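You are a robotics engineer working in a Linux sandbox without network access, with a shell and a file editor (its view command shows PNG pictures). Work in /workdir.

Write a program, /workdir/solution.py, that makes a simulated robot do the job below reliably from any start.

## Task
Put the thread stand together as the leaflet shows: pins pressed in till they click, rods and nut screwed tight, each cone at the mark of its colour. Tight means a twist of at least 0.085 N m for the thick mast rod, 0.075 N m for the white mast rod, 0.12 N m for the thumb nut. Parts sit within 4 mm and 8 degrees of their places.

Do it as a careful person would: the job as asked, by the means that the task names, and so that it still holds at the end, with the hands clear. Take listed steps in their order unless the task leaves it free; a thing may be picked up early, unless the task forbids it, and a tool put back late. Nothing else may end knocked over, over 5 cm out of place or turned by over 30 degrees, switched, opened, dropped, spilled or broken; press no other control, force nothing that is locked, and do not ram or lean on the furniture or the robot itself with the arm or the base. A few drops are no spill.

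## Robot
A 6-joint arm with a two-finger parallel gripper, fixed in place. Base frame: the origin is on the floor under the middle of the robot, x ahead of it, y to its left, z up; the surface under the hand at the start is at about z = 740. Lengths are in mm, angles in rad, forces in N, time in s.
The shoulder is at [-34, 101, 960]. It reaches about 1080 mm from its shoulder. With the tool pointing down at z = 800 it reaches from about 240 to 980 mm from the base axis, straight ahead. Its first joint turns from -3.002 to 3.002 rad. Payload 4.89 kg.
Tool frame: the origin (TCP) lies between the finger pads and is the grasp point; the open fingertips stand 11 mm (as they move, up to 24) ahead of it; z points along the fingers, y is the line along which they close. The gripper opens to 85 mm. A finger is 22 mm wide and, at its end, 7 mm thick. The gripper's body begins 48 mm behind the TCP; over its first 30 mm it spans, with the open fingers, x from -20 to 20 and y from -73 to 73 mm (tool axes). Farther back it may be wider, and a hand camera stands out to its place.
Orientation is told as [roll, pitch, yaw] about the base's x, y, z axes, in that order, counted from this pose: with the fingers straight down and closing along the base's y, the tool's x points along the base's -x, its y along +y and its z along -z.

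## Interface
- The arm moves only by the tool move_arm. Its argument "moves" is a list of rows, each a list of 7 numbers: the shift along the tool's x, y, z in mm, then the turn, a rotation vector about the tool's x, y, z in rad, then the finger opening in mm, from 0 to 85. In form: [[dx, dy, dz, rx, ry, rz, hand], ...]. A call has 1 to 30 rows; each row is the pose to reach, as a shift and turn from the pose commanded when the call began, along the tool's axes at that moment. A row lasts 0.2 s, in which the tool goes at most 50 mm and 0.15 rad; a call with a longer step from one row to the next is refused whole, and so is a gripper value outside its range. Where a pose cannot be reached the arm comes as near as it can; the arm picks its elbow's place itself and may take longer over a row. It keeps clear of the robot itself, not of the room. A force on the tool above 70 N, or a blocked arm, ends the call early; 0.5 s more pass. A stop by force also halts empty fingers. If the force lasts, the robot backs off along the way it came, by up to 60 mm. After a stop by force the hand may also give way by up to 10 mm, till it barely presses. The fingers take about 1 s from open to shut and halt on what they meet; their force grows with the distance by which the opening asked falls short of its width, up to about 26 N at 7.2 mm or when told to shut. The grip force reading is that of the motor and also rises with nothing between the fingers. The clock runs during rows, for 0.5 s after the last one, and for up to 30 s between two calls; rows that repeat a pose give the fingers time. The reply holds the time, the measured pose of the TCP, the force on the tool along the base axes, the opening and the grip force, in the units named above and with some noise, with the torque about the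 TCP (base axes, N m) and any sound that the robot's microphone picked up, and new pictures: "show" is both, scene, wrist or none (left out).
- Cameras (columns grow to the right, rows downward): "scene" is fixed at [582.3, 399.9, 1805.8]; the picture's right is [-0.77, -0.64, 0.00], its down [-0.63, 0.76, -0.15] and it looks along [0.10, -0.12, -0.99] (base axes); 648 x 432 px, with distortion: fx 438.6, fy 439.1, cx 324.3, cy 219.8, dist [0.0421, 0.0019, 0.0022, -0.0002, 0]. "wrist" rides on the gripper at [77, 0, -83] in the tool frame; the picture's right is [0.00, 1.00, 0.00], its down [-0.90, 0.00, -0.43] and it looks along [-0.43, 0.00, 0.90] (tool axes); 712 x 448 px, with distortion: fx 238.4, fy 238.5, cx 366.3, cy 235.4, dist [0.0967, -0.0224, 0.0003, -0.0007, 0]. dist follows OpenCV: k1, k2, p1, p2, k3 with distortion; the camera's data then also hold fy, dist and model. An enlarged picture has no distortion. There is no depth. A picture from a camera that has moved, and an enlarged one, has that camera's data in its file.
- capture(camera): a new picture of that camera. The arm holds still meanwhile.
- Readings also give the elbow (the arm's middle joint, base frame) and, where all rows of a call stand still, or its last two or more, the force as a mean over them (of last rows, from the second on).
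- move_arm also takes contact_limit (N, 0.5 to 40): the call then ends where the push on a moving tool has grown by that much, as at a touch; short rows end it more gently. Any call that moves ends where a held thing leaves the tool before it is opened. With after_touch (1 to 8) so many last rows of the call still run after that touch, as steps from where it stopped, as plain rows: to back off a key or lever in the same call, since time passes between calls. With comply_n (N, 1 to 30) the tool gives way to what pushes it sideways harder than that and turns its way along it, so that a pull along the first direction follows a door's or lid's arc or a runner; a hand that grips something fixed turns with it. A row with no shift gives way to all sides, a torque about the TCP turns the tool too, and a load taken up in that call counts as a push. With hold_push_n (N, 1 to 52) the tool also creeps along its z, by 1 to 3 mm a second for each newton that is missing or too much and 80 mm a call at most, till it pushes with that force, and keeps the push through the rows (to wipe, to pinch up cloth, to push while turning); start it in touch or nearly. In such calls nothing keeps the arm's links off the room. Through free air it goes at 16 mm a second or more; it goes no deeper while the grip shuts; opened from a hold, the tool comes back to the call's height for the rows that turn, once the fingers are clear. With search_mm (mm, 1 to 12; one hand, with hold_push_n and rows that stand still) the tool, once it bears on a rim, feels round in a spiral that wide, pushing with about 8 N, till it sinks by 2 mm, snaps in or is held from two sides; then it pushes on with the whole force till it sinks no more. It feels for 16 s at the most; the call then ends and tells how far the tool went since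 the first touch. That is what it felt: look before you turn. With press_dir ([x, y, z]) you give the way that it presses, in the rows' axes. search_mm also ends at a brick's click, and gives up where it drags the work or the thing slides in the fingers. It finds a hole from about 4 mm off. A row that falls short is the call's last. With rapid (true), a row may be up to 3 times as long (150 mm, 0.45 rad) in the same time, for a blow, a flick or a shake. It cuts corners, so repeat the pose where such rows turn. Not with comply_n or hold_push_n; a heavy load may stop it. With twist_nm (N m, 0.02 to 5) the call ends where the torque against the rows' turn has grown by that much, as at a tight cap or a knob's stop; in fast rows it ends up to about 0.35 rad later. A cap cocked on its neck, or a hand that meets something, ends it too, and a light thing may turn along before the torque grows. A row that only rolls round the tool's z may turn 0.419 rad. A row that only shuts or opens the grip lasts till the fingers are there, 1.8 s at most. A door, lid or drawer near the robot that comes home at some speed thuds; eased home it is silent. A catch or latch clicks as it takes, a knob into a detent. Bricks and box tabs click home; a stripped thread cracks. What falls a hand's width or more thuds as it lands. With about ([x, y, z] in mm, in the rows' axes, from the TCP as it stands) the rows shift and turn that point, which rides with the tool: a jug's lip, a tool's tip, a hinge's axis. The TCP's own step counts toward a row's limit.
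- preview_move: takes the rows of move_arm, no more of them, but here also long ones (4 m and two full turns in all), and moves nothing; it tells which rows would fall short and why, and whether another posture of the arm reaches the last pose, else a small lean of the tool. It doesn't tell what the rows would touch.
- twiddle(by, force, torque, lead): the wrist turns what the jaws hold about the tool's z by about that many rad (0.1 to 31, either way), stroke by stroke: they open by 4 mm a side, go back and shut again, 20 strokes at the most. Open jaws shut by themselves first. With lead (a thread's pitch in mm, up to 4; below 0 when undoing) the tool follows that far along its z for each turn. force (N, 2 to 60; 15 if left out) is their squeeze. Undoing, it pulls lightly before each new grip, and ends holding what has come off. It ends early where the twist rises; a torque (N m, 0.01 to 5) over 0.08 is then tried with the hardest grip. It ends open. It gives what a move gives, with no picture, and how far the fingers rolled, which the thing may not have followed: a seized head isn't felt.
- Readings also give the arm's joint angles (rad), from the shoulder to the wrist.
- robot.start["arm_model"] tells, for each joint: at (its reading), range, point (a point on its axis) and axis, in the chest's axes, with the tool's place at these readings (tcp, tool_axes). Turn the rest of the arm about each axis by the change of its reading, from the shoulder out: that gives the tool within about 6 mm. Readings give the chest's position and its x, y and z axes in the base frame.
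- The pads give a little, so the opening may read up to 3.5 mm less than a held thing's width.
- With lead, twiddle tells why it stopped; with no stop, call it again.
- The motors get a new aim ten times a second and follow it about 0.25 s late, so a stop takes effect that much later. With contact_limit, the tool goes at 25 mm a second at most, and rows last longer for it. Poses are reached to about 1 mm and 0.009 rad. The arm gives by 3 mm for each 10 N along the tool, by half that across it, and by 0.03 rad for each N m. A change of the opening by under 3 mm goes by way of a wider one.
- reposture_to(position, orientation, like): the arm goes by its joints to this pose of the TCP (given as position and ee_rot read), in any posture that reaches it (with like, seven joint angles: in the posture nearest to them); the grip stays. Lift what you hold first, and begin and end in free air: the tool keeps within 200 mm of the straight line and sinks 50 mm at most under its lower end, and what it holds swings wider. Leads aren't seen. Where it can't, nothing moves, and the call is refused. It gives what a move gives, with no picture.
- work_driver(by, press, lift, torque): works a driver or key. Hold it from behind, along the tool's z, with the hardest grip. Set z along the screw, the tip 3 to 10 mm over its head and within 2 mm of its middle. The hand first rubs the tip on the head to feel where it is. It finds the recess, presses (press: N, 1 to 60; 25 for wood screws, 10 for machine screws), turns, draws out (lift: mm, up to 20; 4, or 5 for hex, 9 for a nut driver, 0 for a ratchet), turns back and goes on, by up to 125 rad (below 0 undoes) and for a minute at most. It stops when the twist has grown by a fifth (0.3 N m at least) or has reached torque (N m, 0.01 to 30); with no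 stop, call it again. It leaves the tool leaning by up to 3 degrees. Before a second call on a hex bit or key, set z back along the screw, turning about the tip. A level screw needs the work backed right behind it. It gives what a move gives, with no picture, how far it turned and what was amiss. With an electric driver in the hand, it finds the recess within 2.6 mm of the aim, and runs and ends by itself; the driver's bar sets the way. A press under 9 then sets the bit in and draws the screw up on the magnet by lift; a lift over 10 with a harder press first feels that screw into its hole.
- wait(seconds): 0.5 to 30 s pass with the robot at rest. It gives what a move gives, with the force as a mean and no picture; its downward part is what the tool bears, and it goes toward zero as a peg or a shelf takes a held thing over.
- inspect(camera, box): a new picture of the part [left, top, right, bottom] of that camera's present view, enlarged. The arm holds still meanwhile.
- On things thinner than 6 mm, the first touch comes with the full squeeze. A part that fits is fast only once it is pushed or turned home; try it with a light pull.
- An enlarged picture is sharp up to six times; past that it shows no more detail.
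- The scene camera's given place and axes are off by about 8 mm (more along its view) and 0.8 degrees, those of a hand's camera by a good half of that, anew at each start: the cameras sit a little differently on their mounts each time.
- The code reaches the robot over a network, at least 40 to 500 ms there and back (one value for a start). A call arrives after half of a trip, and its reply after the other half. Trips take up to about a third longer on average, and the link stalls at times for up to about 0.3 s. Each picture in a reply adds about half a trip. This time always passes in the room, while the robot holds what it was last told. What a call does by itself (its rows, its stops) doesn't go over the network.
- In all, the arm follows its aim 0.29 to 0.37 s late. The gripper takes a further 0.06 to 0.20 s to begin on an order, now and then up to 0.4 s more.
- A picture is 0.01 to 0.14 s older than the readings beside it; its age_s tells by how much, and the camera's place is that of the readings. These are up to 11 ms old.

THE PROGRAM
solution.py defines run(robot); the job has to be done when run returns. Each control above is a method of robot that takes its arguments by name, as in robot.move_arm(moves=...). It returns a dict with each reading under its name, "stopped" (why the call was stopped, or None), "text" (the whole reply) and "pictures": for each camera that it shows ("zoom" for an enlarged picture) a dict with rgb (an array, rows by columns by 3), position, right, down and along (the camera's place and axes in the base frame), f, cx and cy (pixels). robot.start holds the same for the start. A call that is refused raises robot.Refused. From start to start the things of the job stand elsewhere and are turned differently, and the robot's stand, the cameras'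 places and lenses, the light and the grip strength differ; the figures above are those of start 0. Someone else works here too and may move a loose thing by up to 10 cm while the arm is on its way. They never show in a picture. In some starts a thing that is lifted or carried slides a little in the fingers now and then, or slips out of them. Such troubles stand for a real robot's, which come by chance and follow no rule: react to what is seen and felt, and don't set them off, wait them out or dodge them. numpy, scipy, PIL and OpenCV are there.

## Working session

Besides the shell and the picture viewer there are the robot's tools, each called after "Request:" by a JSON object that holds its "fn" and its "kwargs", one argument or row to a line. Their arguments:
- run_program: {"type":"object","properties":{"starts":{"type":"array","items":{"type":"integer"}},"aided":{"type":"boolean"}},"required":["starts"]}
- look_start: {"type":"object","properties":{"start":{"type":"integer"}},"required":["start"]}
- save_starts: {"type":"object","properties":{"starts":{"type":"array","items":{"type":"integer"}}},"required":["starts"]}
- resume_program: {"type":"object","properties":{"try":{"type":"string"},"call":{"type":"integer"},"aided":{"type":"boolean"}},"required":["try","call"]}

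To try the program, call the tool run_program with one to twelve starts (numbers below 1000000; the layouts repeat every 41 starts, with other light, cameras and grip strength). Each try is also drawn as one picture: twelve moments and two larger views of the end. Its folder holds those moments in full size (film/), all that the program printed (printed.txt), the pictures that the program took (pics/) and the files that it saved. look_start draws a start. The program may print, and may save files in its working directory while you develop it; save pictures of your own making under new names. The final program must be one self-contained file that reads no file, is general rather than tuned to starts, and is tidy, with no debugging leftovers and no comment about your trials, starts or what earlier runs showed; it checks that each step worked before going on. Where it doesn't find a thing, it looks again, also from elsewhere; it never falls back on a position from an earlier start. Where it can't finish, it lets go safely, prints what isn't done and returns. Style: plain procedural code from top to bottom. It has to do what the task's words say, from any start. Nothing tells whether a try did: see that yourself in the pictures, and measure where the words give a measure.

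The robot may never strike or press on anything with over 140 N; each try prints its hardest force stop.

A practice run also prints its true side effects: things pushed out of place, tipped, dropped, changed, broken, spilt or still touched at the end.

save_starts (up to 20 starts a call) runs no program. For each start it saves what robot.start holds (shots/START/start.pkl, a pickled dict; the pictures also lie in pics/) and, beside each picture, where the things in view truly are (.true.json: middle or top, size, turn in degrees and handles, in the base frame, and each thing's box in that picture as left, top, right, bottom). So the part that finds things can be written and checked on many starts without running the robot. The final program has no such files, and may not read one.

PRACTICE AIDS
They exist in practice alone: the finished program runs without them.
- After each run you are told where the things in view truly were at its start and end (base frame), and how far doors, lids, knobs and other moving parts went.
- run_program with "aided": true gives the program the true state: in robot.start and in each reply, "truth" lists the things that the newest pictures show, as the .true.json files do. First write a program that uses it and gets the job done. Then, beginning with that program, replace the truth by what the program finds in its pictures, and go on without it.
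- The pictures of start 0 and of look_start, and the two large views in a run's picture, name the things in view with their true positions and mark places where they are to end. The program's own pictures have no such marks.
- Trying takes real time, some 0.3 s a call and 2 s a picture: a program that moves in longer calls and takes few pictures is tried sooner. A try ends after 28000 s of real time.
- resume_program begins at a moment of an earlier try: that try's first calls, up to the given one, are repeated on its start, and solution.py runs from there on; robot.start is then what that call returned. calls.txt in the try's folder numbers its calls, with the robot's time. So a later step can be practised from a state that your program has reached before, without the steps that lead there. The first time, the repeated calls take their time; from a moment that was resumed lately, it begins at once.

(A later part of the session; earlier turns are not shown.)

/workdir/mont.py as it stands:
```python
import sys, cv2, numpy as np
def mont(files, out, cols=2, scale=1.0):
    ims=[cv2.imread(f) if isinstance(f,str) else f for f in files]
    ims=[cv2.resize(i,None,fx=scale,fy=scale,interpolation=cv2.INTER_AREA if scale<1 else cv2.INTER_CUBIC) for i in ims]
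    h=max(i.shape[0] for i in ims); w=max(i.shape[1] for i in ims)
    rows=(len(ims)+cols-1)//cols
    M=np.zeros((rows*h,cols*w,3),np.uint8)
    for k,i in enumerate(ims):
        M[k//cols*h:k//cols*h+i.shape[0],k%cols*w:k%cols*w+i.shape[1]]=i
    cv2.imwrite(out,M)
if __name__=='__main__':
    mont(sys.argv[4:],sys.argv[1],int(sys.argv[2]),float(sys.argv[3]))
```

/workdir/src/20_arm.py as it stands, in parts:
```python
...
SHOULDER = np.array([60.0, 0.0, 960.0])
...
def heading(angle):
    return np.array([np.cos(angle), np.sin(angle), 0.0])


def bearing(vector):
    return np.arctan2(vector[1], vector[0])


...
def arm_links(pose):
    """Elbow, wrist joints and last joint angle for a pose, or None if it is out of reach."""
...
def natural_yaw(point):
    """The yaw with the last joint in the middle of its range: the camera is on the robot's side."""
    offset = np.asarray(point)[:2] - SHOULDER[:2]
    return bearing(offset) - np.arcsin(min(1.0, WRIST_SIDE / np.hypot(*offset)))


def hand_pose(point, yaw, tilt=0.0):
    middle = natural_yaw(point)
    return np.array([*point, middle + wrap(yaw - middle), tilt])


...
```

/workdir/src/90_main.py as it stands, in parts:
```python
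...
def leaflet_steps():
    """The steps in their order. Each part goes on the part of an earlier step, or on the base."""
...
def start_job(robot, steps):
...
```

Request:
{"fn": "run_program", "kwargs": {
  "starts": [13,42,43,44,45,46,47,48,49,50,51,53],
  "aided": true
}}

```text
start 13: the program ran to its end; ended at 1835 s after 764 calls; force stops 0; side effects: none; picture: runs/025_start13/film.png
truly, at the start (base frame, mm): thread stand base middle [754.0, 379.0, 754.0], turned -103.0 degrees; cone holder middle [566.0, 493.0, 758.0], turned 75.0 degrees; red thread cone middle [924.0, 645.0, 782.0], turned -33.0 degrees; cone holder middle [593.0, 567.0, 758.0], turned -104.0 degrees; green thread cone middle [826.0, 628.0, 782.0], turned 19.0 degrees; cone holder middle [729.0, 664.0, 758.0], turned 142.0 degrees; blue thread cone middle [639.0, 657.0, 782.0], turned 159.0 degrees; thread guide ring middle [565.0, 113.0, 746.0], turned 81.0 degrees; spool pin middle [642.0, 238.0, 780.0], turned -112.0 degrees; spool pin middle [684.0, 221.0, 780.0], turned -112.0 degrees; spool pin middle [726.0, 204.0, 780.0], turned -112.0 degrees; thick mast rod middle [777.0, 184.0, 793.0], turned -112.0 degrees; white mast rod middle [828.0, 164.0, 793.0], turned -112.0 degrees; thumb nut middle [691.0, 166.0, 748.0], turned -111.0 degrees
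truly, at the end (base frame, mm): thread stand base middle [754.0, 380.0, 754.0], turned -102.0 degrees; cone holder middle [739.0, 429.0, 774.0], turned 124.0 degrees; red thread cone middle [924.0, 645.0, 782.0], turned -33.0 degrees; green thread cone middle [720.0, 341.0, 798.0], turned 2.0 degrees; blue thread cone middle [806.0, 369.0, 798.0], turned 137.0 degrees; thread guide ring middle [565.0, 113.0, 746.0], turned 81.0 degrees; spool pin middle [740.0, 429.0, 780.0], turned -56.0 degrees; thick mast rod middle [754.0, 380.0, 805.0], turned -26.0 degrees; white mast rod middle [828.0, 164.0, 793.0], turned -112.0 degrees; thumb nut middle [691.0, 166.0, 748.0], turned -111.0 degrees; pin block middle [735.0, 201.0, 750.0], turned -112.0 degrees; pink kit box right front ear middle [590.0, -53.0, 741.0], turned to -0.0 degrees (shut 90.0, open 0.0)
truly, parts that move: pink kit box right front ear turns from 90 (shut) to 0 (open) degrees: -0 at the start, -0 to -0 on the way, -0 at the end; pink kit box right side turns from 90 (shut) to 0 (open) degrees: -0 at the start, -0 to -0 on the way, -0 at the end; pink kit box inner wall turns from 90 (shut) to 0 (open) degrees: 0 at the start, 0 to 0 on the way, 0 at the end
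Trying again: there is no room to grip the red cone.
Trying again: there is no room to grip the red cone.
Trying again: there is no room to grip the red cone.
Trying again: there is no room to grip the red cone.
Trying again: there is no room to grip the red cone.
Trying again: there is no room to grip the red cone.
Trying again: there is no room to grip the red cone.
Trying again: there is no room to grip the red cone.
Trying again: there is no room to grip the red cone.
Stopped: there is no room to grip the red cone. Not done: red cone, white rod, ring, nut.

start 42: the program ran to its end; ended at 1588 s after 590 calls; force stops 0; side effects: none; picture: runs/025_start42/film.png
truly, at the start (base frame, mm): thread stand base middle [678.0, 298.0, 754.0], turned -99.0 degrees; cone holder middle [679.0, 597.0, 758.0], turned -26.0 degrees; red thread cone middle [833.0, 550.0, 782.0], turned 73.0 degrees; cone holder middle [814.0, 400.0, 758.0], turned -64.0 degrees; green thread cone middle [908.0, 497.0, 782.0], turned -17.0 degrees; cone holder middle [549.0, 561.0, 758.0], turned 18.0 degrees; blue thread cone middle [761.0, 498.0, 782.0], turned -161.0 degrees; thread guide ring middle [466.0, 197.0, 746.0], turned -119.0 degrees; spool pin middle [584.0, 156.0, 780.0], turned -99.0 degrees; spool pin middle [629.0, 149.0, 780.0], turned -99.0 degrees; spool pin middle [673.0, 142.0, 780.0], turned -99.0 degrees; thick mast rod middle [727.0, 133.0, 793.0], turned -99.0 degrees; white mast rod middle [782.0, 124.0, 793.0], turned -99.0 degrees; thumb nut middle [821.0, 53.0, 748.0], turned 13.0 degrees; pin block middle [683.0, 140.0, 750.0], turned -99.0 degrees
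truly, at the end (base frame, mm): thread stand base middle [677.0, 299.0, 754.0], turned -99.0 degrees; cone holder middle [679.0, 597.0, 758.0], turned -26.0 degrees; red thread cone middle [833.0, 550.0, 782.0], turned 73.0 degrees; cone holder middle [814.0, 400.0, 758.0], turned -64.0 degrees; green thread cone middle [908.0, 497.0, 782.0], turned -17.0 degrees; cone holder middle [549.0, 561.0, 758.0], turned 18.0 degrees; blue thread cone middle [761.0, 498.0, 782.0], turned -161.0 degrees; thread guide ring middle [466.0, 197.0, 746.0], turned -119.0 degrees; spool pin middle [658.0, 347.0, 780.0], turned -137.0 degrees; spool pin middle [643.0, 259.0, 780.0], turned -89.0 degrees; spool pin middle [673.0, 143.0, 780.0], turned -99.0 degrees; thick mast rod middle [677.0, 299.0, 805.0], turned -111.0 degrees; white mast rod middle [782.0, 125.0, 793.0], turned -99.0 degrees; thumb nut middle [821.0, 53.0, 748.0], turned 13.0 degrees; pin block middle [683.0, 141.0, 750.0], turned -99.0 degrees; pink kit box right front ear middle [520.0, -123.0, 741.0], turned to -0.0 degrees (shut 90.0, open 0.0)
truly, parts that move: pink kit box right front ear turns from 90 (shut) to 0 (open) degrees: -0 at the start, -0 to -0 on the way, -0 at the end; pink kit box inner wall turns from 90 (shut) to 0 (open) degrees: 0 at the start, 0 to 0 on the way, 0 at the end
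Trying again: the pin is not where it was seen.
Trying again: the pin is not where it was seen.
Trying again: there is no room to grip the pin.
Trying again: there is no room to grip the pin.
Trying again: there is no room to grip the pin.
Trying again: there is no room to grip the pin.
Trying again: the pin is nowhere to be seen.
Trying again: the fingers did not shut on the pin.
Trying again: the pin is nowhere to be seen.
Stopped: the pin is not where it was seen. Not done: pin, holder, holder, holder, red cone, green cone, blue cone, white rod, ring, nut.

start 43: the program ran to its end; ended at 1830 s after 984 calls; force stops 0; side effects: none; picture: runs/025_start43/film.png
truly, at the start (base frame, mm): thread stand base middle [318.0, 638.0, 754.0], turned -66.0 degrees; cone holder middle [183.0, 463.0, 758.0], turned -93.0 degrees; red thread cone middle [284.0, 981.0, 782.0], turned -65.0 degrees; cone holder middle [91.0, 709.0, 758.0], turned 18.0 degrees; green thread cone middle [236.0, 878.0, 782.0], turned -3.0 degrees; cone holder middle [93.0, 568.0, 758.0], turned -110.0 degrees; blue thread cone middle [108.0, 820.0, 782.0], turned -4.0 degrees; thread guide ring middle [287.0, 305.0, 746.0], turned 114.0 degrees; spool pin middle [353.0, 473.0, 780.0], turned -54.0 degrees; spool pin middle [389.0, 500.0, 780.0], turned -54.0 degrees; spool pin middle [426.0, 526.0, 780.0], turned -54.0 degrees; thick mast rod middle [470.0, 559.0, 793.0], turned -54.0 degrees; white mast rod middle [515.0, 591.0, 793.0], turned -54.0 degrees; thumb nut middle [610.0, 454.0, 748.0], turned -146.0 degrees
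truly, at the end (base frame, mm): thread stand base middle [317.0, 636.0, 754.0], turned -67.0 degrees; cone holder middle [275.0, 667.0, 774.0], turned -42.0 degrees; red thread cone middle [275.0, 667.0, 798.0], turned -133.0 degrees; green thread cone middle [310.0, 584.0, 798.0], turned -19.0 degrees; blue thread cone middle [364.0, 658.0, 798.0], turned -27.0 degrees; thread guide ring middle [316.0, 636.0, 923.0], turned -157.0 degrees; spool pin middle [275.0, 667.0, 780.0], turned 5.0 degrees; thick mast rod middle [317.0, 636.0, 805.0], turned -23.0 degrees; white mast rod middle [317.0, 636.0, 890.0], turned -138.0 degrees; thumb nut middle [317.0, 636.0, 937.0], turned -125.0 degrees; pin block middle [434.0, 532.0, 750.0], turned -54.0 degrees; pink kit box right front ear middle [505.0, 230.0, 741.0], turned to -0.0 degrees (shut 90.0, open 0.0)
truly, parts that move: pink kit box right side turns from 90 (shut) to 0 (open) degrees: -0 at the start, -0 to -0 on the way, -0 at the end; pink kit box right front ear turns from 90 (shut) to 0 (open) degrees: -0 at the start, -0 to -0 on the way, -0 at the end; pink kit box inner wall turns from 90 (shut) to 0 (open) degrees: 0 at the start, 0 to 0 on the way, 0 at the end; pink kit box left front ear turns from 90 (shut) to 0 (open) degrees: -0 at the start, -0 to -0 on the way, -0 at the end
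Trying again: the nut does not get tight.
The thread stand is assembled.

start 44: the program ran to its end; ended at 1619 s after 711 calls; force stops 0; side effects: none; picture: runs/025_start44/film.png
truly, at the start (base frame, mm): thread stand base middle [713.0, 355.0, 754.0], turned -104.0 degrees; cone holder middle [764.0, 609.0, 758.0], turned -162.0 degrees; red thread cone middle [826.0, 549.0, 782.0], turned -104.0 degrees; cone holder middle [650.0, 589.0, 758.0], turned -170.0 degrees; green thread cone middle [963.0, 557.0, 782.0], turned 95.0 degrees; cone holder middle [548.0, 423.0, 758.0], turned 154.0 degrees; blue thread cone middle [481.0, 527.0, 782.0], turned 65.0 degrees; thread guide ring middle [531.0, 85.0, 746.0], turned -56.0 degrees; spool pin middle [620.0, 191.0, 780.0], turned -99.0 degrees; spool pin middle [664.0, 184.0, 780.0], turned -99.0 degrees; spool pin middle [708.0, 177.0, 780.0], turned -99.0 degrees; thick mast rod middle [763.0, 169.0, 793.0], turned -99.0 degrees; white mast rod middle [817.0, 160.0, 793.0], turned -99.0 degrees; thumb nut middle [829.0, 68.0, 748.0], turned -68.0 degrees; pink kit box inner wall middle [662.0, -53.0, 741.0], turned to 0.0 degrees (shut 90.0, open 0.0); pink kit box wall top middle [658.0, -79.0, 741.0], turned to -0.0 degrees (shut 90.0, open 0.0)
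truly, at the end (base frame, mm): thread stand base middle [713.0, 354.0, 754.0], turned -104.0 degrees; red thread cone middle [699.0, 403.0, 798.0], turned -159.0 degrees; green thread cone middle [679.0, 317.0, 798.0], turned 127.0 degrees; cone holder middle [699.0, 404.0, 774.0], turned -153.0 degrees; blue thread cone middle [764.0, 341.0, 798.0], turned 40.0 degrees; thread guide ring middle [713.0, 355.0, 923.0], turned 46.0 degrees; spool pin middle [699.0, 404.0, 780.0], turned -137.0 degrees; thick mast rod middle [713.0, 354.0, 805.0], turned -14.0 degrees; white mast rod middle [713.0, 354.0, 890.0], turned -14.0 degrees; thumb nut middle [713.0, 354.0, 937.0], turned -34.0 degrees; pin block middle [718.0, 175.0, 750.0], turned -99.0 degrees; pink kit box right front ear middle [555.0, -88.0, 741.0], turned to -0.0 degrees (shut 90.0, open 0.0)
truly, parts that move: pink kit box inner wall turns from 90 (shut) to 0 (open) degrees: 0 at the start, 0 to 0 on the way, 0 at the end; pink kit box wall top turns from 90 (shut) to 0 (open) degrees: -0 at the start, -0 to -0 on the way, -0 at the end; pink kit box right front ear turns from 90 (shut) to 0 (open) degrees: -0 at the start, -0 to -0 on the way, -0 at the end; pink kit box right side turns from 90 (shut) to 0 (open) degrees: -0 at the start, -0 to -0 on the way, -0 at the end; pink kit box left front ear turns from 90 (shut) to 0 (open) degrees: -0 at the start, -0 to -0 on the way, -0 at the end
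The thread stand is assembled.

start 45: the program ran to its end; ended at 1821 s after 789 calls; force stops 0; side effects: none; picture: runs/025_start45/film.png
truly, at the start (base frame, mm): thread stand base middle [678.0, 369.0, 754.0], turned -99.0 degrees; cone holder middle [565.0, 535.0, 758.0], turned -44.0 degrees; red thread cone middle [696.0, 636.0, 782.0], turned 123.0 degrees; cone holder middle [591.0, 641.0, 758.0], turned 88.0 degrees; green thread cone middle [755.0, 547.0, 782.0], turned -100.0 degrees; cone holder middle [876.0, 575.0, 758.0], turned 68.0 degrees; blue thread cone middle [465.0, 523.0, 782.0], turned -108.0 degrees; thread guide ring middle [472.0, 173.0, 746.0], turned -148.0 degrees; spool pin middle [615.0, 218.0, 780.0], turned -105.0 degrees; spool pin middle [658.0, 206.0, 780.0], turned -105.0 degrees; spool pin middle [702.0, 194.0, 780.0], turned -105.0 degrees; thick mast rod middle [755.0, 180.0, 793.0], turned -105.0 degrees; white mast rod middle [808.0, 165.0, 793.0], turned -105.0 degrees; thumb nut middle [662.0, 96.0, 748.0], turned -98.0 degrees
truly, at the end (base frame, mm): thread stand base middle [677.0, 368.0, 754.0], turned -100.0 degrees; cone holder middle [659.0, 416.0, 774.0], turned -101.0 degrees; red thread cone middle [660.0, 416.0, 798.0], turned 161.0 degrees; green thread cone middle [644.0, 327.0, 798.0], turned -111.0 degrees; blue thread cone middle [729.0, 359.0, 798.0], turned -133.0 degrees; thread guide ring middle [678.0, 367.0, 923.0], turned -70.0 degrees; spool pin middle [659.0, 417.0, 780.0], turned -124.0 degrees; thick mast rod middle [677.0, 368.0, 805.0], turned -19.0 degrees; white mast rod middle [677.0, 368.0, 890.0], turned -37.0 degrees; thumb nut middle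 [677.0, 368.0, 937.0], turned -60.0 degrees; pin block middle [710.0, 189.0, 750.0], turned -105.0 degrees; pink kit box right front ear middle [520.0, -53.0, 741.0], turned to -0.0 degrees (shut 90.0, open 0.0); pink kit box inner wall middle [626.0, -18.0, 741.0], turned to 0.0 degrees (shut 90.0, open 0.0); pink kit box wall top middle [622.0, -44.0, 741.0], turned to -0.0 degrees (shut 90.0, open 0.0)
truly, parts that move: pink kit box right front ear turns from 90 (shut) to 0 (open) degrees: -0 at the start, -0 to -0 on the way, -0 at the end; pink kit box inner wall turns from 90 (shut) to 0 (open) degrees: 0 at the start, 0 to 0 on the way, 0 at the end; pink kit box wall top turns from 90 (shut) to 0 (open) degrees: -0 at the start, -0 to -0 on the way, -0 at the end; pink kit box front wall turns from 90 (shut) to 0 (open) degrees: -0 at the start, -0 to -0 on the way, -0 at the end; pink kit box right side turns from 90 (shut) to 0 (open) degrees: -0 at the start, -0 to -0 on the way, -0 at the end; pink kit box left front ear turns from 90 (shut) to 0 (open) degrees: -0 at the start, -0 to -0 on the way, -0 at the end; pink kit box right back ear turns from 90 (shut) to 0 (open) degrees: 0 at the start, 0 to 0 on the way, 0 at the end
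Trying again: the ring slipped out of the fingers.
The thread stand is assembled.

start 46: the program ran to its end; ended at 1659 s after 770 calls; force stops 0; side effects: none; picture: runs/025_start46/film.png
truly, at the start (base frame, mm): thread stand base middle [717.0, 283.0, 754.0], turned -121.0 degrees; cone holder middle [478.0, 380.0, 758.0], turned 20.0 degrees; red thread cone middle [841.0, 527.0, 782.0], turned 55.0 degrees; cone holder middle [964.0, 440.0, 758.0], turned 76.0 degrees; green thread cone middle [841.0, 416.0, 782.0], turned -28.0 degrees; cone holder middle [952.0, 511.0, 758.0], turned -150.0 degrees; blue thread cone middle [709.0, 551.0, 782.0], turned 165.0 degrees; thread guide ring middle [514.0, 54.0, 746.0], turned -115.0 degrees; spool pin middle [546.0, 143.0, 780.0], turned -105.0 degrees; spool pin middle [590.0, 131.0, 780.0], turned -105.0 degrees; spool pin middle [633.0, 119.0, 780.0], turned -105.0 degrees; thick mast rod middle [686.0, 105.0, 793.0], turned -105.0 degrees; white mast rod middle [739.0, 90.0, 793.0], turned -105.0 degrees; thumb nut middle [806.0, 31.0, 748.0], turned -73.0 degrees
truly, at the end (base frame, mm): thread stand base middle [717.0, 283.0, 754.0], turned -122.0 degrees; red thread cone middle [720.0, 334.0, 798.0], turned 95.0 degrees; green thread cone middle [671.0, 258.0, 798.0], turned -37.0 degrees; blue thread cone middle [762.0, 255.0, 798.0], turned 133.0 degrees; thread guide ring middle [717.0, 283.0, 923.0], turned -88.0 degrees; spool pin middle [719.0, 335.0, 780.0], turned -55.0 degrees; thick mast rod middle [717.0, 283.0, 805.0], turned -21.0 degrees; white mast rod middle [717.0, 283.0, 890.0], turned -20.0 degrees; thumb nut middle [717.0, 283.0, 937.0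], turned -34.0 degrees; pin block middle [642.0, 116.0, 750.0], turned -106.0 degrees
truly, parts that move: pink kit box inner wall turns from 90 (shut) to 0 (open) degrees: 0 at the start, 0 to 0 on the way, 0 at the end; pink kit box right front ear turns from 90 (shut) to 0 (open) degrees: -0 at the start, -0 to -0 on the way, -0 at the end
The thread stand is assembled.

start 47: the program ran to its end; ended at 3 s after 3 calls; force stops 0; side effects: none; picture: runs/025_start47/film.png
truly, at the start (base frame, mm): thread stand base middle [188.0, -456.0, 754.0], turned 46.0 degrees; cone holder middle [481.0, -681.0, 758.0], turned 165.0 degrees; red thread cone middle [383.0, -767.0, 782.0], turned -87.0 degrees; cone holder middle [451.0, -832.0, 758.0], turned -41.0 degrees; green thread cone middle [256.0, -772.0, 782.0], turned 144.0 degrees; cone holder middle [302.0, -634.0, 758.0], turned -29.0 degrees; blue thread cone middle [492.0, -549.0, 782.0], turned 126.0 degrees; thread guide ring middle [-22.0, -562.0, 746.0], turned -50.0 degrees; spool pin middle [106.0, -665.0, 780.0], turned 146.0 degrees; spool pin middle [81.0, -702.0, 780.0], turned 146.0 degrees; spool pin middle [56.0, -740.0, 780.0], turned 146.0 degrees; thick mast rod middle [25.0, -785.0, 793.0], turned 146.0 degrees; white mast rod middle [-6.0, -831.0, 793.0], turned 146.0 degrees; thumb nut middle [-67.0, -743.0, 748.0], turned -113.0 degrees; pink kit box left front ear middle [-225.0, -717.0, 741.0], turned to -0.0 degrees (shut 90.0, open 0.0); button tin middle [-276.0, -787.0, 749.0], turned 171.0 degrees
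truly, at the end (base frame, mm): thread stand base middle [188.0, -456.0, 754.0], turned 46.0 degrees; cone holder middle [481.0, -681.0, 758.0], turned 165.0 degrees; red thread cone middle [383.0, -767.0, 782.0], turned -87.0 degrees; cone holder middle [451.0, -832.0, 758.0], turned -41.0 degrees; green thread cone middle [256.0, -772.0, 782.0], turned 144.0 degrees; cone holder middle [302.0, -634.0, 758.0], turned -29.0 degrees; blue thread cone middle [492.0, -549.0, 782.0], turned 126.0 degrees; thread guide ring middle [-22.0, -562.0, 746.0], turned -50.0 degrees; spool pin middle [106.0, -665.0, 780.0], turned 146.0 degrees; spool pin middle [81.0, -702.0, 780.0], turned 146.0 degrees; spool pin middle [56.0, -740.0, 780.0], turned 146.0 degrees; thick mast rod middle [25.0, -785.0, 793.0], turned 146.0 degrees; white mast rod middle [-6.0, -831.0, 793.0], turned 146.0 degrees; thumb nut middle [-67.0, -743.0, 748.0], turned -113.0 degrees; pink kit box left front ear middle [-225.0, -717.0, 741.0], turned to -0.0 degrees (shut 90.0, open 0.0); pink kit box inner wall middle [-159.0, -627.0, 741.0], turned to 0.0 degrees (shut 90.0, open 0.0)
truly, parts that move: pink kit box left front ear turns from 90 (shut) to 0 (open) degrees: -0 at the start, -0 to -0 on the way, -0 at the end; pink kit box inner wall turns from 90 (shut) to 0 (open) degrees: 0 at the start, 0 to 0 on the way, 0 at the end
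Trying again: the arm stopped: out of reach.
Trying again: the arm stopped: out of reach.
Stopped: the arm stopped: out of reach. Not done: thick rod, pin, pin, pin, holder, holder, holder, red cone, green cone, blue cone, white rod, ring, nut.
Trying again: the place is out of reach.
Trying again: the place is out of reach.
The hand could not be taken clear: the place is out of reach.

start 48: the program ran to its end; ended at 1568 s after 703 calls; force stops 0; side effects: none; picture: runs/025_start48/film.png
truly, at the start (base frame, mm): thread stand base middle [642.0, 263.0, 754.0], turned -99.0 degrees; cone holder middle [482.0, 355.0, 758.0], turned 147.0 degrees; red thread cone middle [902.0, 495.0, 782.0], turned 162.0 degrees; cone holder middle [692.0, 506.0, 758.0], turned -115.0 degrees; green thread cone middle [827.0, 387.0, 782.0], turned -122.0 degrees; cone holder middle [556.0, 605.0, 758.0], turned 7.0 degrees; blue thread cone middle [605.0, 475.0, 782.0], turned 120.0 degrees; thread guide ring middle [371.0, 14.0, 746.0], turned -52.0 degrees; spool pin middle [506.0, 134.0, 780.0], turned -106.0 degrees; spool pin middle [550.0, 121.0, 780.0], turned -106.0 degrees; spool pin middle [593.0, 109.0, 780.0], turned -106.0 degrees; thick mast rod middle [646.0, 94.0, 793.0], turned -106.0 degrees; white mast rod middle [699.0, 79.0, 793.0], turned -106.0 degrees; thumb nut middle [837.0, -22.0, 748.0], turned -155.0 degrees; pink kit box front wall middle [583.0, -177.0, 741.0], turned to -0.0 degrees (shut 90.0, open 0.0); pink kit box middle [567.0, -276.0, 741.0], turned 171.0 degrees
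truly, at the end (base frame, mm): thread stand base middle [644.0, 261.0, 754.0], turned -101.0 degrees; cone holder middle [627.0, 310.0, 774.0], turned 84.0 degrees; red thread cone middle [627.0, 310.0, 798.0], turned 114.0 degrees; green thread cone middle [610.0, 221.0, 798.0], turned -123.0 degrees; cone holder middle [610.0, 221.0, 774.0], turned -49.0 degrees; blue thread cone middle [696.0, 251.0, 798.0], turned 98.0 degrees; thread guide ring middle [645.0, 261.0, 923.0], turned 48.0 degrees; spool pin middle [627.0, 310.0, 780.0], turned -136.0 degrees; spool pin middle [610.0, 222.0, 780.0], turned -96.0 degrees; thick mast rod middle [644.0, 261.0, 805.0], turned -22.0 degrees; white mast rod middle [644.0, 261.0, 890.0], turned -21.0 degrees; thumb nut middle [644.0, 261.0, 937.0], turned -120.0 degrees; pin block middle [602.0, 106.0, 750.0], turned -106.0 degrees; pink kit box inner wall middle [591.0, -124.0, 741.0], turned to 0.0 degrees (shut 90.0, open 0.0); pink kit box right front ear middle [484.0, -159.0, 741.0], turned to -0.0 degrees (shut 90.0, open 0.0)
truly, parts that move: pink kit box front wall turns from 90 (shut) to 0 (open) degrees: -0 at the start, -0 to -0 on the way, -0 at the end; pink kit box inner wall turns from 90 (shut) to 0 (open) degrees: 0 at the start, 0 to 0 on the way, 0 at the end; pink kit box right front ear turns from 90 (shut) to 0 (open) degrees: -0 at the start, -0 to -0 on the way, -0 at the end; pink kit box left front ear turns from 90 (shut) to 0 (open) degrees: -0 at the start, -0 to -0 on the way, -0 at the end
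Trying again: the base has been moved.
Stopped: the base has been moved. Not done: the last check.

start 49: the program ran to its end; ended at 1511 s after 689 calls; force stops 0; side effects: none; picture: runs/025_start49/film.png
truly, at the start (base frame, mm): thread stand base middle [565.0, -235.0, 754.0], turned 72.0 degrees; cone holder middle [916.0, -320.0, 758.0], turned 47.0 degrees; red thread cone middle [798.0, -297.0, 782.0], turned -105.0 degrees; cone holder middle [866.0, -227.0, 758.0], turned 108.0 degrees; green thread cone middle [777.0, -438.0, 782.0], turned -23.0 degrees; cone holder middle [773.0, -82.0, 758.0], turned -156.0 degrees; blue thread cone middle [753.0, -165.0, 782.0], turned 122.0 degrees; thread guide ring middle [354.0, -360.0, 746.0], turned -165.0 degrees; spool pin middle [517.0, -427.0, 780.0], turned -158.0 degrees; spool pin middle [534.0, -468.0, 780.0], turned -158.0 degrees; spool pin middle [550.0, -510.0, 780.0], turned -158.0 degrees; thick mast rod middle [571.0, -561.0, 793.0], turned -158.0 degrees; white mast rod middle [591.0, -612.0, 793.0], turned -158.0 degrees; thumb nut middle [554.0, -693.0, 748.0], turned -171.0 degrees
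truly, at the end (base frame, mm): thread stand base middle [565.0, -235.0, 754.0], turned 72.0 degrees; red thread cone middle [577.0, -285.0, 798.0], turned -116.0 degrees; cone holder middle [604.0, -200.0, 774.0], turned 29.0 degrees; green thread cone middle [604.0, -199.0, 798.0], turned 24.0 degrees; blue thread cone middle [517.0, -219.0, 798.0], turned 105.0 degrees; thread guide ring middle [565.0, -235.0, 923.0], turned -138.0 degrees; spool pin middle [604.0, -200.0, 780.0], turned -102.0 degrees; thick mast rod middle [565.0, -235.0, 805.0], turned -70.0 degrees; white mast rod middle [565.0, -235.0, 890.0], turned -76.0 degrees; thumb nut middle [565.0, -235.0, 937.0], turned -130.0 degrees
truly, parts that move: pink kit box inner wall turns from 90 (shut) to 0 (open) degrees: 0 at the start, 0 to 0 on the way, 0 at the end; pink kit box right front ear turns from 90 (shut) to 0 (open) degrees: -0 at the start, -0 to -0 on the way, -0 at the end; pink kit box left front ear turns from 90 (shut) to 0 (open) degrees: -0 at the start, -0 to -0 on the way, -0 at the end
The thread stand is assembled.

start 50: the program ran to its end; ended at 1753 s after 829 calls; force stops 0; side effects: none; picture: runs/025_start50/film.png
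truly, at the start (base frame, mm): thread stand base middle [725.0, 363.0, 754.0], turned -97.0 degrees; cone holder middle [755.0, 593.0, 758.0], turned -18.0 degrees; red thread cone middle [676.0, 622.0, 782.0], turned 145.0 degrees; cone holder middle [886.0, 538.0, 758.0], turned -4.0 degrees; green thread cone middle [939.0, 486.0, 782.0], turned -119.0 degrees; cone holder middle [641.0, 524.0, 758.0], turned -78.0 degrees; blue thread cone middle [500.0, 564.0, 782.0], turned -77.0 degrees; thread guide ring middle [541.0, 132.0, 746.0], turned 146.0 degrees; spool pin middle [608.0, 230.0, 780.0], turned -125.0 degrees; spool pin middle [645.0, 204.0, 780.0], turned -125.0 degrees; spool pin middle [682.0, 178.0, 780.0], turned -125.0 degrees; thick mast rod middle [727.0, 146.0, 793.0], turned -125.0 degrees; white mast rod middle [772.0, 115.0, 793.0], turned -125.0 degrees; thumb nut middle [894.0, 54.0, 748.0], turned -108.0 degrees
truly, at the end (base frame, mm): thread stand base middle [726.0, 363.0, 754.0], turned -97.0 degrees; red thread cone middle [705.0, 411.0, 798.0], turned 81.0 degrees; green thread cone middle [695.0, 321.0, 798.0], turned -124.0 degrees; cone holder middle [705.0, 411.0, 774.0], turned -151.0 degrees; blue thread cone middle [777.0, 357.0, 798.0], turned -102.0 degrees; thread guide ring middle [726.0, 362.0, 923.0], turned 173.0 degrees; spool pin middle [705.0, 410.0, 780.0], turned -155.0 degrees; thick mast rod middle [726.0, 363.0, 805.0], turned -38.0 degrees; white mast rod middle [726.0, 363.0, 890.0], turned -35.0 degrees; thumb nut middle [726.0, 363.0, 937.0], turned -67.0 degrees; pin block middle [690.0, 172.0, 750.0], turned -125.0 degrees; pink kit box right front ear middle [555.0, -88.0, 741.0], turned to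 -0.0 degrees (shut 90.0, open 0.0)
truly, parts that move: pink kit box right front ear turns from 90 (shut) to 0 (open) degrees: -0 at the start, -0 to -0 on the way, -0 at the end; pink kit box right side turns from 90 (shut) to 0 (open) degrees: -0 at the start, -0 to -0 on the way, -0 at the end; pink kit box inner wall turns from 90 (shut) to 0 (open) degrees: 0 at the start, 0 to 0 on the way, 0 at the end; pink kit box left front ear turns from 90 (shut) to 0 (open) degrees: -0 at the start, -0 to -0 on the way, -0 at the end
The thread stand is assembled.

start 51: the program ran to its end; ended at 1693 s after 862 calls; force stops 0; side effects: none; picture: runs/025_start51/film.png
truly, at the start (base frame, mm): thread stand base middle [675.0, 392.0, 754.0], turned -106.0 degrees; cone holder middle [445.0, 410.0, 758.0], turned -133.0 degrees; red thread cone middle [742.0, 576.0, 782.0], turned 54.0 degrees; cone holder middle [611.0, 561.0, 758.0], turned 55.0 degrees; green thread cone middle [852.0, 567.0, 782.0], turned 158.0 degrees; cone holder middle [672.0, 688.0, 758.0], turned -71.0 degrees; blue thread cone middle [531.0, 584.0, 782.0], turned 9.0 degrees; thread guide ring middle [447.0, 180.0, 746.0], turned -38.0 degrees; spool pin middle [555.0, 228.0, 780.0], turned -113.0 degrees; spool pin middle [596.0, 211.0, 780.0], turned -113.0 degrees; spool pin middle [638.0, 193.0, 780.0], turned -113.0 degrees; thick mast rod middle [688.0, 172.0, 793.0], turned -113.0 degrees; white mast rod middle [739.0, 150.0, 793.0], turned -113.0 degrees; thumb nut middle [872.0, 101.0, 748.0], turned -5.0 degrees
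truly, at the end (base frame, mm): thread stand base middle [733.0, 431.0, 754.0], turned -107.0 degrees; red thread cone middle [721.0, 480.0, 798.0], turned 86.0 degrees; green thread cone middle [695.0, 395.0, 798.0], turned 150.0 degrees; blue thread cone middle [782.0, 415.0, 798.0], turned -11.0 degrees; thread guide ring middle [733.0, 431.0, 923.0], turned 43.0 degrees; spool pin middle [721.0, 481.0, 780.0], turned -65.0 degrees; thick mast rod middle [733.0, 431.0, 805.0], turned -23.0 degrees; white mast rod middle [733.0, 431.0, 890.0], turned -20.0 degrees; thumb nut middle [733.0, 431.0, 937.0], turned 42.0 degrees; pin block middle [646.0, 189.0, 750.0], turned -113.0 degrees; pink kit box right front ear middle [520.0, -53.0, 741.0], turned to -0.0 degrees (shut 90.0, open 0.0); pink kit box inner wall middle [626.0, -18.0, 741.0], turned to 0.0 degrees (shut 90.0, open 0.0)
truly, parts that move: pink kit box right front ear turns from 90 (shut) to 0 (open) degrees: -0 at the start, -0 to -0 on the way, -0 at the end; pink kit box inner wall turns from 90 (shut) to 0 (open) degrees: 0 at the start, 0 to 0 on the way, 0 at the end; pink kit box left front ear turns from 90 (shut) to 0 (open) degrees: -0 at the start, -0 to -0 on the way, -0 at the end
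Trying again: the base has been moved.
The thread stand is assembled.

start 53: the program ran to its end; ended at 1591 s after 748 calls; force stops 0; side effects: none; picture: runs/025_start53/film.png
truly, at the start (base frame, mm): thread stand base middle [312.0, 650.0, 754.0], turned -60.0 degrees; cone holder middle [123.0, 620.0, 758.0], turned 12.0 degrees; red thread cone middle [250.0, 837.0, 782.0], turned -84.0 degrees; cone holder middle [119.0, 706.0, 758.0], turned -112.0 degrees; green thread cone middle [337.0, 958.0, 782.0], turned -128.0 degrees; cone holder middle [120.0, 551.0, 758.0], turned -50.0 degrees; blue thread cone middle [135.0, 839.0, 782.0], turned -97.0 degrees; thread guide ring middle [378.0, 298.0, 746.0], turned -150.0 degrees; spool pin middle [318.0, 469.0, 780.0], turned -62.0 degrees; spool pin middle [357.0, 490.0, 780.0], turned -62.0 degrees; spool pin middle [397.0, 511.0, 780.0], turned -62.0 degrees; thick mast rod middle [446.0, 537.0, 793.0], turned -62.0 degrees; white mast rod middle [494.0, 563.0, 793.0], turned -62.0 degrees; thumb nut middle [561.0, 456.0, 748.0], turned -21.0 degrees; pin block middle [406.0, 516.0, 750.0], turned -62.0 degrees; pink kit box inner wall middle [555.0, 331.0, 741.0], turned to 0.0 degrees (shut 90.0, open 0.0)
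truly, at the end (base frame, mm): thread stand base middle [312.0, 650.0, 754.0], turned -61.0 degrees; red thread cone middle [268.0, 677.0, 798.0], turned -41.0 degrees; green thread cone middle [313.0, 598.0, 798.0], turned -139.0 degrees; cone holder middle [268.0, 676.0, 774.0], turned -114.0 degrees; blue thread cone middle [358.0, 676.0, 798.0], turned -116.0 degrees; thread guide ring middle [312.0, 649.0, 923.0], turned -30.0 degrees; spool pin middle [268.0, 676.0, 780.0], turned -100.0 degrees; thick mast rod middle [312.0, 650.0, 805.0], turned 23.0 degrees; white mast rod middle [312.0, 650.0, 890.0], turned -3.0 degrees; thumb nut middle [312.0, 650.0, 937.0], turned 20.0 degrees; pin block middle [406.0, 516.0, 750.0], turned -62.0 degrees; pink kit box right front ear middle [505.0, 230.0, 741.0], turned to -0.0 degrees (shut 90.0, open 0.0)
truly, parts that move: pink kit box inner wall turns from 90 (shut) to 0 (open) degrees: 0 at the start, 0 to 0 on the way, 0 at the end; pink kit box right side turns from 90 (shut) to 0 (open) degrees: -0 at the start, -0 to -0 on the way, -0 at the end; pink kit box right front ear turns from 90 (shut) to 0 (open) degrees: -0 at the start, -0 to -0 on the way, -0 at the end; pink kit box wall top turns from 90 (shut) to 0 (open) degrees: -0 at the start, -0 to -0 on the way, -0 at the end
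The thread stand is assembled.
```

```bash
cd /workdir && python3 summ.py 025 | sed 's/the //g; s/NOTE //g; s/DROP.*{/{/' | cut -c1-200 | grep -v "search [0-9] spots no no found(lean0.*no room to grip red" ; cat runs/025_start47/trace.txt | cut -c1-260
```

```text
== 025_start13
   374 blue cone: rimq0.0 14.7
   420 red cone: !421 there is no room to grip red cone
== 025_start42
   209 pin: !214 pin is not where it was seen
   214 pin: search 2 spots found(lean1 true-est=[-20.3  41.9 -28.4] ttilt=0 ) !245 pin is not where it was seen
   245 pin: search 2 spots found(lean90 true-est=[-19.5 -21.6  24.7] ttilt=1 ) !271 there is no room to grip pin
   271 pin: search 2 spots found(lean86 true-est=[-30.6 -37.   27.5] ttilt=1 ) !297 there is no room to grip pin
   297 pin: search 2 spots no found(lean90 true-est=[-68.8 -14.7  30. ] ttilt=0 ) !335 there is no room to grip pin
   335 pin: search 2 spots found(lean85 true-est=[-19.5 -22.1  23.5] ttilt=1 ) !361 there is no room to grip pin
   361 pin: search 2 spots no no no no no no !436 pin is nowhere to be seen
   436 pin: search 2 spots found(lean7 true-est=[-23.4  47.8 -26.6] ttilt=0 ) !471 fingers did not shut on pin
   471 pin: search 2 spots no no no no no no !558 pin is nowhere to be seen
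   558 pin: search 2 spots found(lean0 true-est=[-37.8 -36.4 -26.8] ttilt=1 ) !589 pin is not where it was seen
== 025_start43
   227 pin: [p35 mv-0.7,4.9 lean2.0 err0.4,-4.9 tilt0] 4.8 3.6
   390 blue cone: rimq0.38 14.5
   413 green cone: rimq0.35 15.0
   615 nut: -0.4 1.0c !882 nut does not get tight
== 025_start44
   173 pin: [p29 mv0.5,-3.1 lean2.0 err-0.6,2.4 tilt0] -3.1 3.0c
   208 pin: [p35 mv-0.0,8.7 lean0.4 err0.6,-1.2 tilt0] 0.9 3.1c
   334 blue cone: rimq0.29 14.9
   378 green cone: rimq0.0 14.5
== 025_start45
   340 blue cone: rimq0.36 14.9
   364 green cone: rimq0.35 15.9
   386 red cone: rimq0.4 15.1
   497 ring: {('thread guide ring', 470.0, 173.0, 746.0, 0)} !512 ring slipped out of fingers
   512 ring: search 6 spots found(lean1 true-est=[-0.4  1.4  0.6] ttilt=0 ) [p112 mv2.6,0.1 lean0.3 err-0.9,0.1 tilt1] -0.1 15.2
== 025_start46
   159 pin: [p33 mv0.8,-3.7 lean2.6 err-0.5,3.6 tilt0] -3.7 [p34 mv1.5,-0.1 lean1.4 err-3.0,0.5 tilt2] -0.2 -0.1 0.0 -0.1 0.0 -0.2 3.1c
   309 holder: rimq0.0 -0.4 14.9
   343 blue cone: rimq0.34 15.3
   366 green cone: rimq0.41 14.3
== 025_start47
   1 ! get_bearings arm stopped: out of reach
   2 ! get_bearings arm stopped: out of reach
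   3 ! get_bearings arm stopped: out of reach
   3 ! travel place is out of reach
   3 ! travel place is out of reach
   3 ! travel place is out of reach
== 025_start48
   315 blue cone: rimq0.3 14.7
   338 green cone: rimq0.35 15.6
== 025_start49
   310 blue cone: rimq0.38 15.0
   334 red cone: rimq0.3 15.2
   355 green cone: rimq0.37 14.4
== 025_start50
   350 blue cone: rimq0.0 15.2
   374 red cone: rimq0.0 14.6
== 025_start51
   29 thick rod: !43 base has been moved
   372 blue cone: rimq0.31 15.1
   396 red cone: rimq0.32 14.9
   441 white rod: -0.3 1.8cF -0.1 5.7
== 025_start53
   167 pin: [p33 mv0.5,-3.5 lean2.1 err0.3,2.5 tilt0] -3.6 3.2c
   331 blue cone: rimq0.0 14.2
   353 red cone: rimq0.0 15.5
   396 white rod: -0.3 2.0cF -0.0 1.9c
[0] > get_bearings
[1]   . move 22  t=1.3 p=[-129.5, -741.9, 1034.0] F=[0.5, -0.3, 0.5] Tz=0.02 w=85.3  ["out of reach, approached as far as the arm can: row 3 (row 3: the arm would meet the robot's body; short by 21"]
[1] ! get_bearings the arm stopped: out of reach
[1] > get_bearings
[2]   . move 21  t=2.2 p=[-129.1, -741.1, 1033.5] F=[0.7, -0.9, -0.3] Tz=0.0 w=85.3  ["out of reach, approached as far as the arm can: row 1 (row 1: the arm would meet the robot's body; short by 7."]
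[2] ! get_bearings the arm stopped: out of reach
[2] > get_bearings
[3]   . move 21  t=3.1 p=[-129.1, -741.1, 1033.7] F=[1.4, 0.1, -0.7] Tz=0.0 w=85.3  ["out of reach, approached as far as the arm can: row 1 (row 1: the arm would meet the robot's body; short by 8."]
[3] ! get_bearings the arm stopped: out of reach
[3] > travel [ -45.7 -416.8 1040. ]/-2.14/0.00
[3] ! travel the place is out of reach
[3] > travel [ -45.7 -416.8 1040. ]/-2.14/0.00
[3] ! travel the place is out of reach
[3] > travel [ -45.7 -416.8 1040. ]/-2.14/0.00
[3] ! travel the place is out of reach
```

```bash
cd /workdir && cat runs/025_start47/calls.txt | cut -c1-600 | head; ls runs/025_start47 runs/025_start47/pics; python3 - <<'EOF'
import sys; sys.path.insert(0,'dev')
from dv import *
for s in range(20):
    st=pickle.load(open(f'shots/{s}/start.pkl','rb'))
    job=start_job(SimpleNamespace(start=st),leaflet_steps())
    print(s,np.round(job.pose,2),np.round(st['joint angles'],2),'OK' if arm_links(job.pose) else 'NONE','park',np.round(job.parking,2))
EOF
```

```text
1 1.3 s move_arm
2 2.2 s move_arm
3 3.1 s move_arm
runs/025_start47:
calls.txt
film
film.png
pics
printed.txt
solution.py
trace.txt

runs/025_start47/pics:
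000_scene.json
000_scene.png
000_wrist.json
000_wrist.png
0 [ 389.1  490.5 1010.1    0.     0. ] [0.75 0.24 0.   1.64 1.88 1.57 0.75] OK park [ 457.96 -162.87 1040.     -0.71    0.  ]
1 [ 558.   -64.3 1078.4    0.     0. ] [-0.4  -0.01  0.    1.74  1.74  1.57 -0.4 ] OK park [ 469.48 -131.24 1040.     -0.63    0.  ]
2 [ 168.4  488.5 1059.8    0.     0. ] [ 1.08 -0.    0.    1.79  1.78  1.57  1.08] OK park [ 474.96  112.75 1040.     -0.05    0.  ]
3 [ 172.4  504.5 1020.7    0.     0. ] [1.09 0.06 0.   1.82 1.89 1.57 1.09] OK park [  63.64  429.98 1040.      1.25    0.  ]
4 [ 553.1   90.2 1040.2    0.     0. ] [-0.09  0.01  0.    1.83  1.84  1.57 -0.09] OK park [ 486.68  -53.37 1040.     -0.44    0.  ]
5 [ 467.2  319.2 1047.1    0.    -0. ] [0.4  0.04 0.   1.77 1.82 1.57 0.4 ] OK park [ 278.05  370.61 1040.      0.72    0.  ]
6 [ 214.7 -428.2  991.9    0.     0. ] [-1.52 -0.06  0.    2.03  1.96  1.57 -1.52] OK park [ 459.72  158.52 1040.      0.06    0.  ]
7 [214.3 446.9 985.7   0.    0. ] [ 0.95 -0.01  0.    2.    1.98  1.57  0.95] OK park [  77.    429.66 1040.      1.21    0.  ]
8 [ 560.3  -10.5 1031.2   -0.     0. ] [-0.29  0.02  0.    1.84  1.86  1.57 -0.29] OK park [ 476.47  107.02 1040.     -0.07    0.  ]
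9 [ 589.5  -12.  1025.4   -0.     0. ] [-0.28  0.09  0.    1.78  1.87  1.57 -0.28] OK park [ 489.97    5.2  1040.     -0.3     0.  ]
10 [ 559.3  -37.8 1038.4   -0.     0. ] [-0.35  0.01  0.    1.83  1.84  1.57 -0.35] OK park [ 489.88   10.16 1040.     -0.29    0.  ]
11 [ 447.5  250.8 1017.4    0.     0. ] [ 0.28 -0.07  0.    1.96  1.89  1.57  0.28] OK park [ 476.04  108.68 1040.     -0.06    0.  ]
12 [ 356.1  518.  1007.4    0.     0. ] [0.83 0.26 0.   1.63 1.89 1.57 0.83] OK park [ 457.69  163.54 1040.      0.07    0.  ]
13 [ 297.8  313.6 1028.     0.     0. ] [ 0.57 -0.26  0.    2.09  1.83  1.57  0.57] OK park [ 489.98    4.24 1040.     -0.31    0.  ]
14 [ 542.2  140.9 1026.7    0.     0. ] [0.01 0.02 0.   1.85 1.87 1.57 0.01] OK park [ 143.14  421.89 1040.      1.06    0.  ]
15 [ 546.7 -239.3 1072.3    0.     0. ] [-0.71  0.09  0.    1.66  1.75  1.57 -0.71] OK park [  22.43  428.36 1040.      1.34    0.  ]
16 [ 294.3  324.2 1082.8    0.     0. ] [ 0.6  -0.27  0.    1.96  1.69  1.57  0.6 ] OK park [ 475.23 -111.72 1040.     -0.58    0.  ]
17 [ 560.   -18.5 1057.4    0.     0. ] [-0.31  0.    0.    1.79  1.79  1.57 -0.31] OK park [ 447.99 -185.38 1040.     -0.76    0.  ]
18 [ 502.6  404.5 1022.8    0.     0. ] [0.52 0.26 0.   1.59 1.84 1.57 0.52] OK park [ 489.77   14.14 1040.     -0.28    0.  ]
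19 [ 73.3 614.  995.7   0.    0. ] [1.33 0.31 0.   1.59 1.9  1.57 1.33] OK park [ 467.84  136.27 1040.      0.01    0.  ]
```

View /workdir/runs/025_start47/pics/000_scene.png

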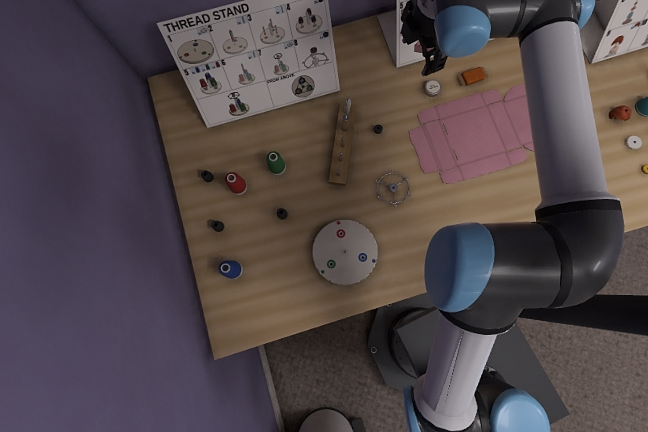

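Request:
{"fn": "save_starts", "kwargs": {
  "starts": [47,88,129,170,211,252,49,90,131,172,56,97,138,60,101,142,43,84,125,166]
}}

```text
shots/47: start.pkl, pics/000_scene.true.json, pics/000_wrist.true.json
shots/88: start.pkl, pics/000_scene.true.json, pics/000_wrist.true.json
shots/129: start.pkl, pics/000_scene.true.json, pics/000_wrist.true.json
shots/170: start.pkl, pics/000_scene.true.json, pics/000_wrist.true.json
shots/211: start.pkl, pics/000_scene.true.json, pics/000_wrist.true.json
shots/252: start.pkl, pics/000_scene.true.json, pics/000_wrist.true.json
shots/49: start.pkl, pics/000_scene.true.json, pics/000_wrist.true.json
shots/90: start.pkl, pics/000_scene.true.json, pics/000_wrist.true.json
shots/131: start.pkl, pics/000_scene.true.json, pics/000_wrist.true.json
shots/172: start.pkl, pics/000_scene.true.json, pics/000_wrist.true.json
shots/56: start.pkl, pics/000_scene.true.json, pics/000_wrist.true.json
shots/97: start.pkl, pics/000_scene.true.json, pics/000_wrist.true.json
shots/138: start.pkl, pics/000_scene.true.json, pics/000_wrist.true.json
shots/60: start.pkl, pics/000_scene.true.json, pics/000_wrist.true.json
shots/101: start.pkl, pics/000_scene.true.json, pics/000_wrist.true.json
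shots/142: start.pkl, pics/000_scene.true.json, pics/000_wrist.true.json
shots/43: start.pkl, pics/000_scene.true.json, pics/000_wrist.true.json
shots/84: start.pkl, pics/000_scene.true.json, pics/000_wrist.true.json
shots/125: start.pkl, pics/000_scene.true.json, pics/000_wrist.true.json
shots/166: start.pkl, pics/000_scene.true.json, pics/000_wrist.true.json
```

```bash
cd /workdir && cat > dev/t_start.py <<'EOF'
import sys; sys.path.insert(0,'dev')
from dv import *
import os
for s in sorted(map(int,os.listdir('shots')),key=lambda s:(s%41,s)):
    if s<20 and s not in (2,6,8,15,19): continue
    st=pickle.load(open(f'shots/{s}/start.pkl','rb'))
    job=start_job(SimpleNamespace(start=st),leaflet_steps())
    print(s%41,s,np.round(job.pose[:3]),'r',round(np.hypot(*(job.tcp-SHOULDER)[:2])),'b',round(bearing(job.tcp-SHOULDER),2),np.round(st['joint angles'],2)[[0,6]],'OK' if arm_links(job.pose) else 'NONE','park b',round(bearing(job.parking[:3]-SHOULDER),2))
print('feasible radii by bearing')
for b in np.arange(-2.3,2.5,0.1):
    ok=[r for r in range(300,900,20) if arm_links(hand_pose([*(SHOULDER+r*heading(b))[:2],1040],natural_yaw(SHOULDER+r*heading(b))))]
    if len(ok)<30: print(round(b,1),ok[:1],ok[-1:],len(ok))
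EOF
python3 dev/t_start.py
```

```text
2 2 [ 168.  488. 1060.] r 500 b 1.35 [1.08 1.08] OK park b 0.27
2 43 [  12.  575. 1055.] r 577 b 1.65 [1.42 1.42] OK park b 0.25
2 84 [  47.  534. 1074.] r 534 b 1.59 [1.34 1.34] OK park b 0.26
2 125 [314. 422. 982.] r 493 b 1.03 [0.75 0.75] OK park b 0.23
2 166 [ 408.  176. 1070.] r 390 b 0.47 [0.12 0.12] OK park b -0.7
6 6 [ 215. -428.  992.] r 455 b -1.22 [-1.52 -1.52] OK park b 0.38
6 47 [-134. -764. 1033.] r 788 b -1.82 [-1.99 -1.99] NONE park b 0.25
6 88 [ 458. -235. 1036.] r 463 b -0.53 [-0.83 -0.83] OK park b 0.23
6 129 [ 196. -506. 1036.] r 524 b -1.31 [-1.57 -1.57] OK park b 0.41
6 170 [ 178. -427. 1071.] r 443 b -1.3 [-1.61 -1.61] OK park b 0.37
6 211 [  72. -458. 1001.] r 458 b -1.54 [-1.84 -1.84] OK park b 0.39
6 252 [ 308. -396. 1080.] r 467 b -1.01 [-1.3 -1.3] OK park b 0.4
8 8 [ 560.  -10. 1031.] r 500 b -0.02 [-0.29 -0.29] OK park b 0.25
8 49 [ 421. -156. 1084.] r 394 b -0.41 [-0.75 -0.75] OK park b 0.3
8 90 [ 391. -210. 1060.] r 392 b -0.56 [-0.91 -0.91] OK park b 0.31
8 131 [ 377. -353. 1019.] r 474 b -0.84 [-1.13 -1.13] OK park b 0.68
8 172 [ 405. -252. 1066.] r 427 b -0.63 [-0.95 -0.95] OK park b 0.3
15 15 [ 547. -239. 1072.] r 542 b -0.46 [-0.71 -0.71] OK park b 1.66
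15 56 [ 243.  534. 1023.] r 564 b 1.24 [1. 1.] OK park b 1.61
15 97 [ 559.   42. 1029.] r 501 b 0.08 [-0.19 -0.19] OK park b 1.55
15 138 [ 388.  242. 1008.] r 408 b 0.64 [0.3 0.3] OK park b 1.48
19 19 [ 73. 614. 996.] r 614 b 1.55 [1.33 1.33] OK park b 0.32
19 60 [ 381.  444. 1040.] r 548 b 0.95 [0.7 0.7] OK park b 0.24
19 101 [ 198.  473. 1029.] r 493 b 1.29 [1.01 1.01] OK park b 0.26
19 142 [ 496.  358. 1038.] r 565 b 0.69 [0.45 0.45] OK park b 0.23
feasible radii by bearing
-2.3 [] [] 0
-2.2 [] [] 0
-2.1 [840] [840] 1
-2.0 [840] [840] 1
-1.9 [820] [840] 2
-1.8 [800] [840] 3
-1.7 [740] [840] 6
-1.6 [540] [840] 16
-1.5 [400] [840] 23
-1.4 [300] [840] 28
-1.3 [300] [840] 28
-1.2 [300] [840] 28
-1.1 [300] [840] 28
-1.0 [300] [840] 28
-0.9 [300] [840] 28
-0.8 [300] [840] 28
-0.7 [300] [840] 28
-0.6 [300] [840] 28
-0.5 [300] [840] 28
-0.4 [300] [840] 28
-0.3 [300] [840] 28
-0.2 [300] [840] 28
-0.1 [300] [840] 28
0.0 [300] [840] 28
0.1 [300] [840] 28
0.2 [300] [840] 28
0.3 [300] [840] 28
0.4 [300] [840] 28
0.5 [300] [840] 28
0.6 [300] [840] 28
0.7 [300] [840] 28
0.8 [300] [840] 28
0.9 [300] [840] 26
1.0 [400] [840] 23
1.1 [400] [840] 23
1.2 [420] [840] 22
1.3 [420] [840] 22
1.4 [420] [840] 22
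1.5 [420] [840] 22
1.6 [440] [840] 21
1.7 [440] [840] 21
1.8 [460] [840] 20
1.9 [460] [840] 20
2.0 [480] [840] 19
2.1 [500] [840] 18
2.2 [500] [660] 9
2.3 [] [] 0
2.4 [300] [300] 1
```

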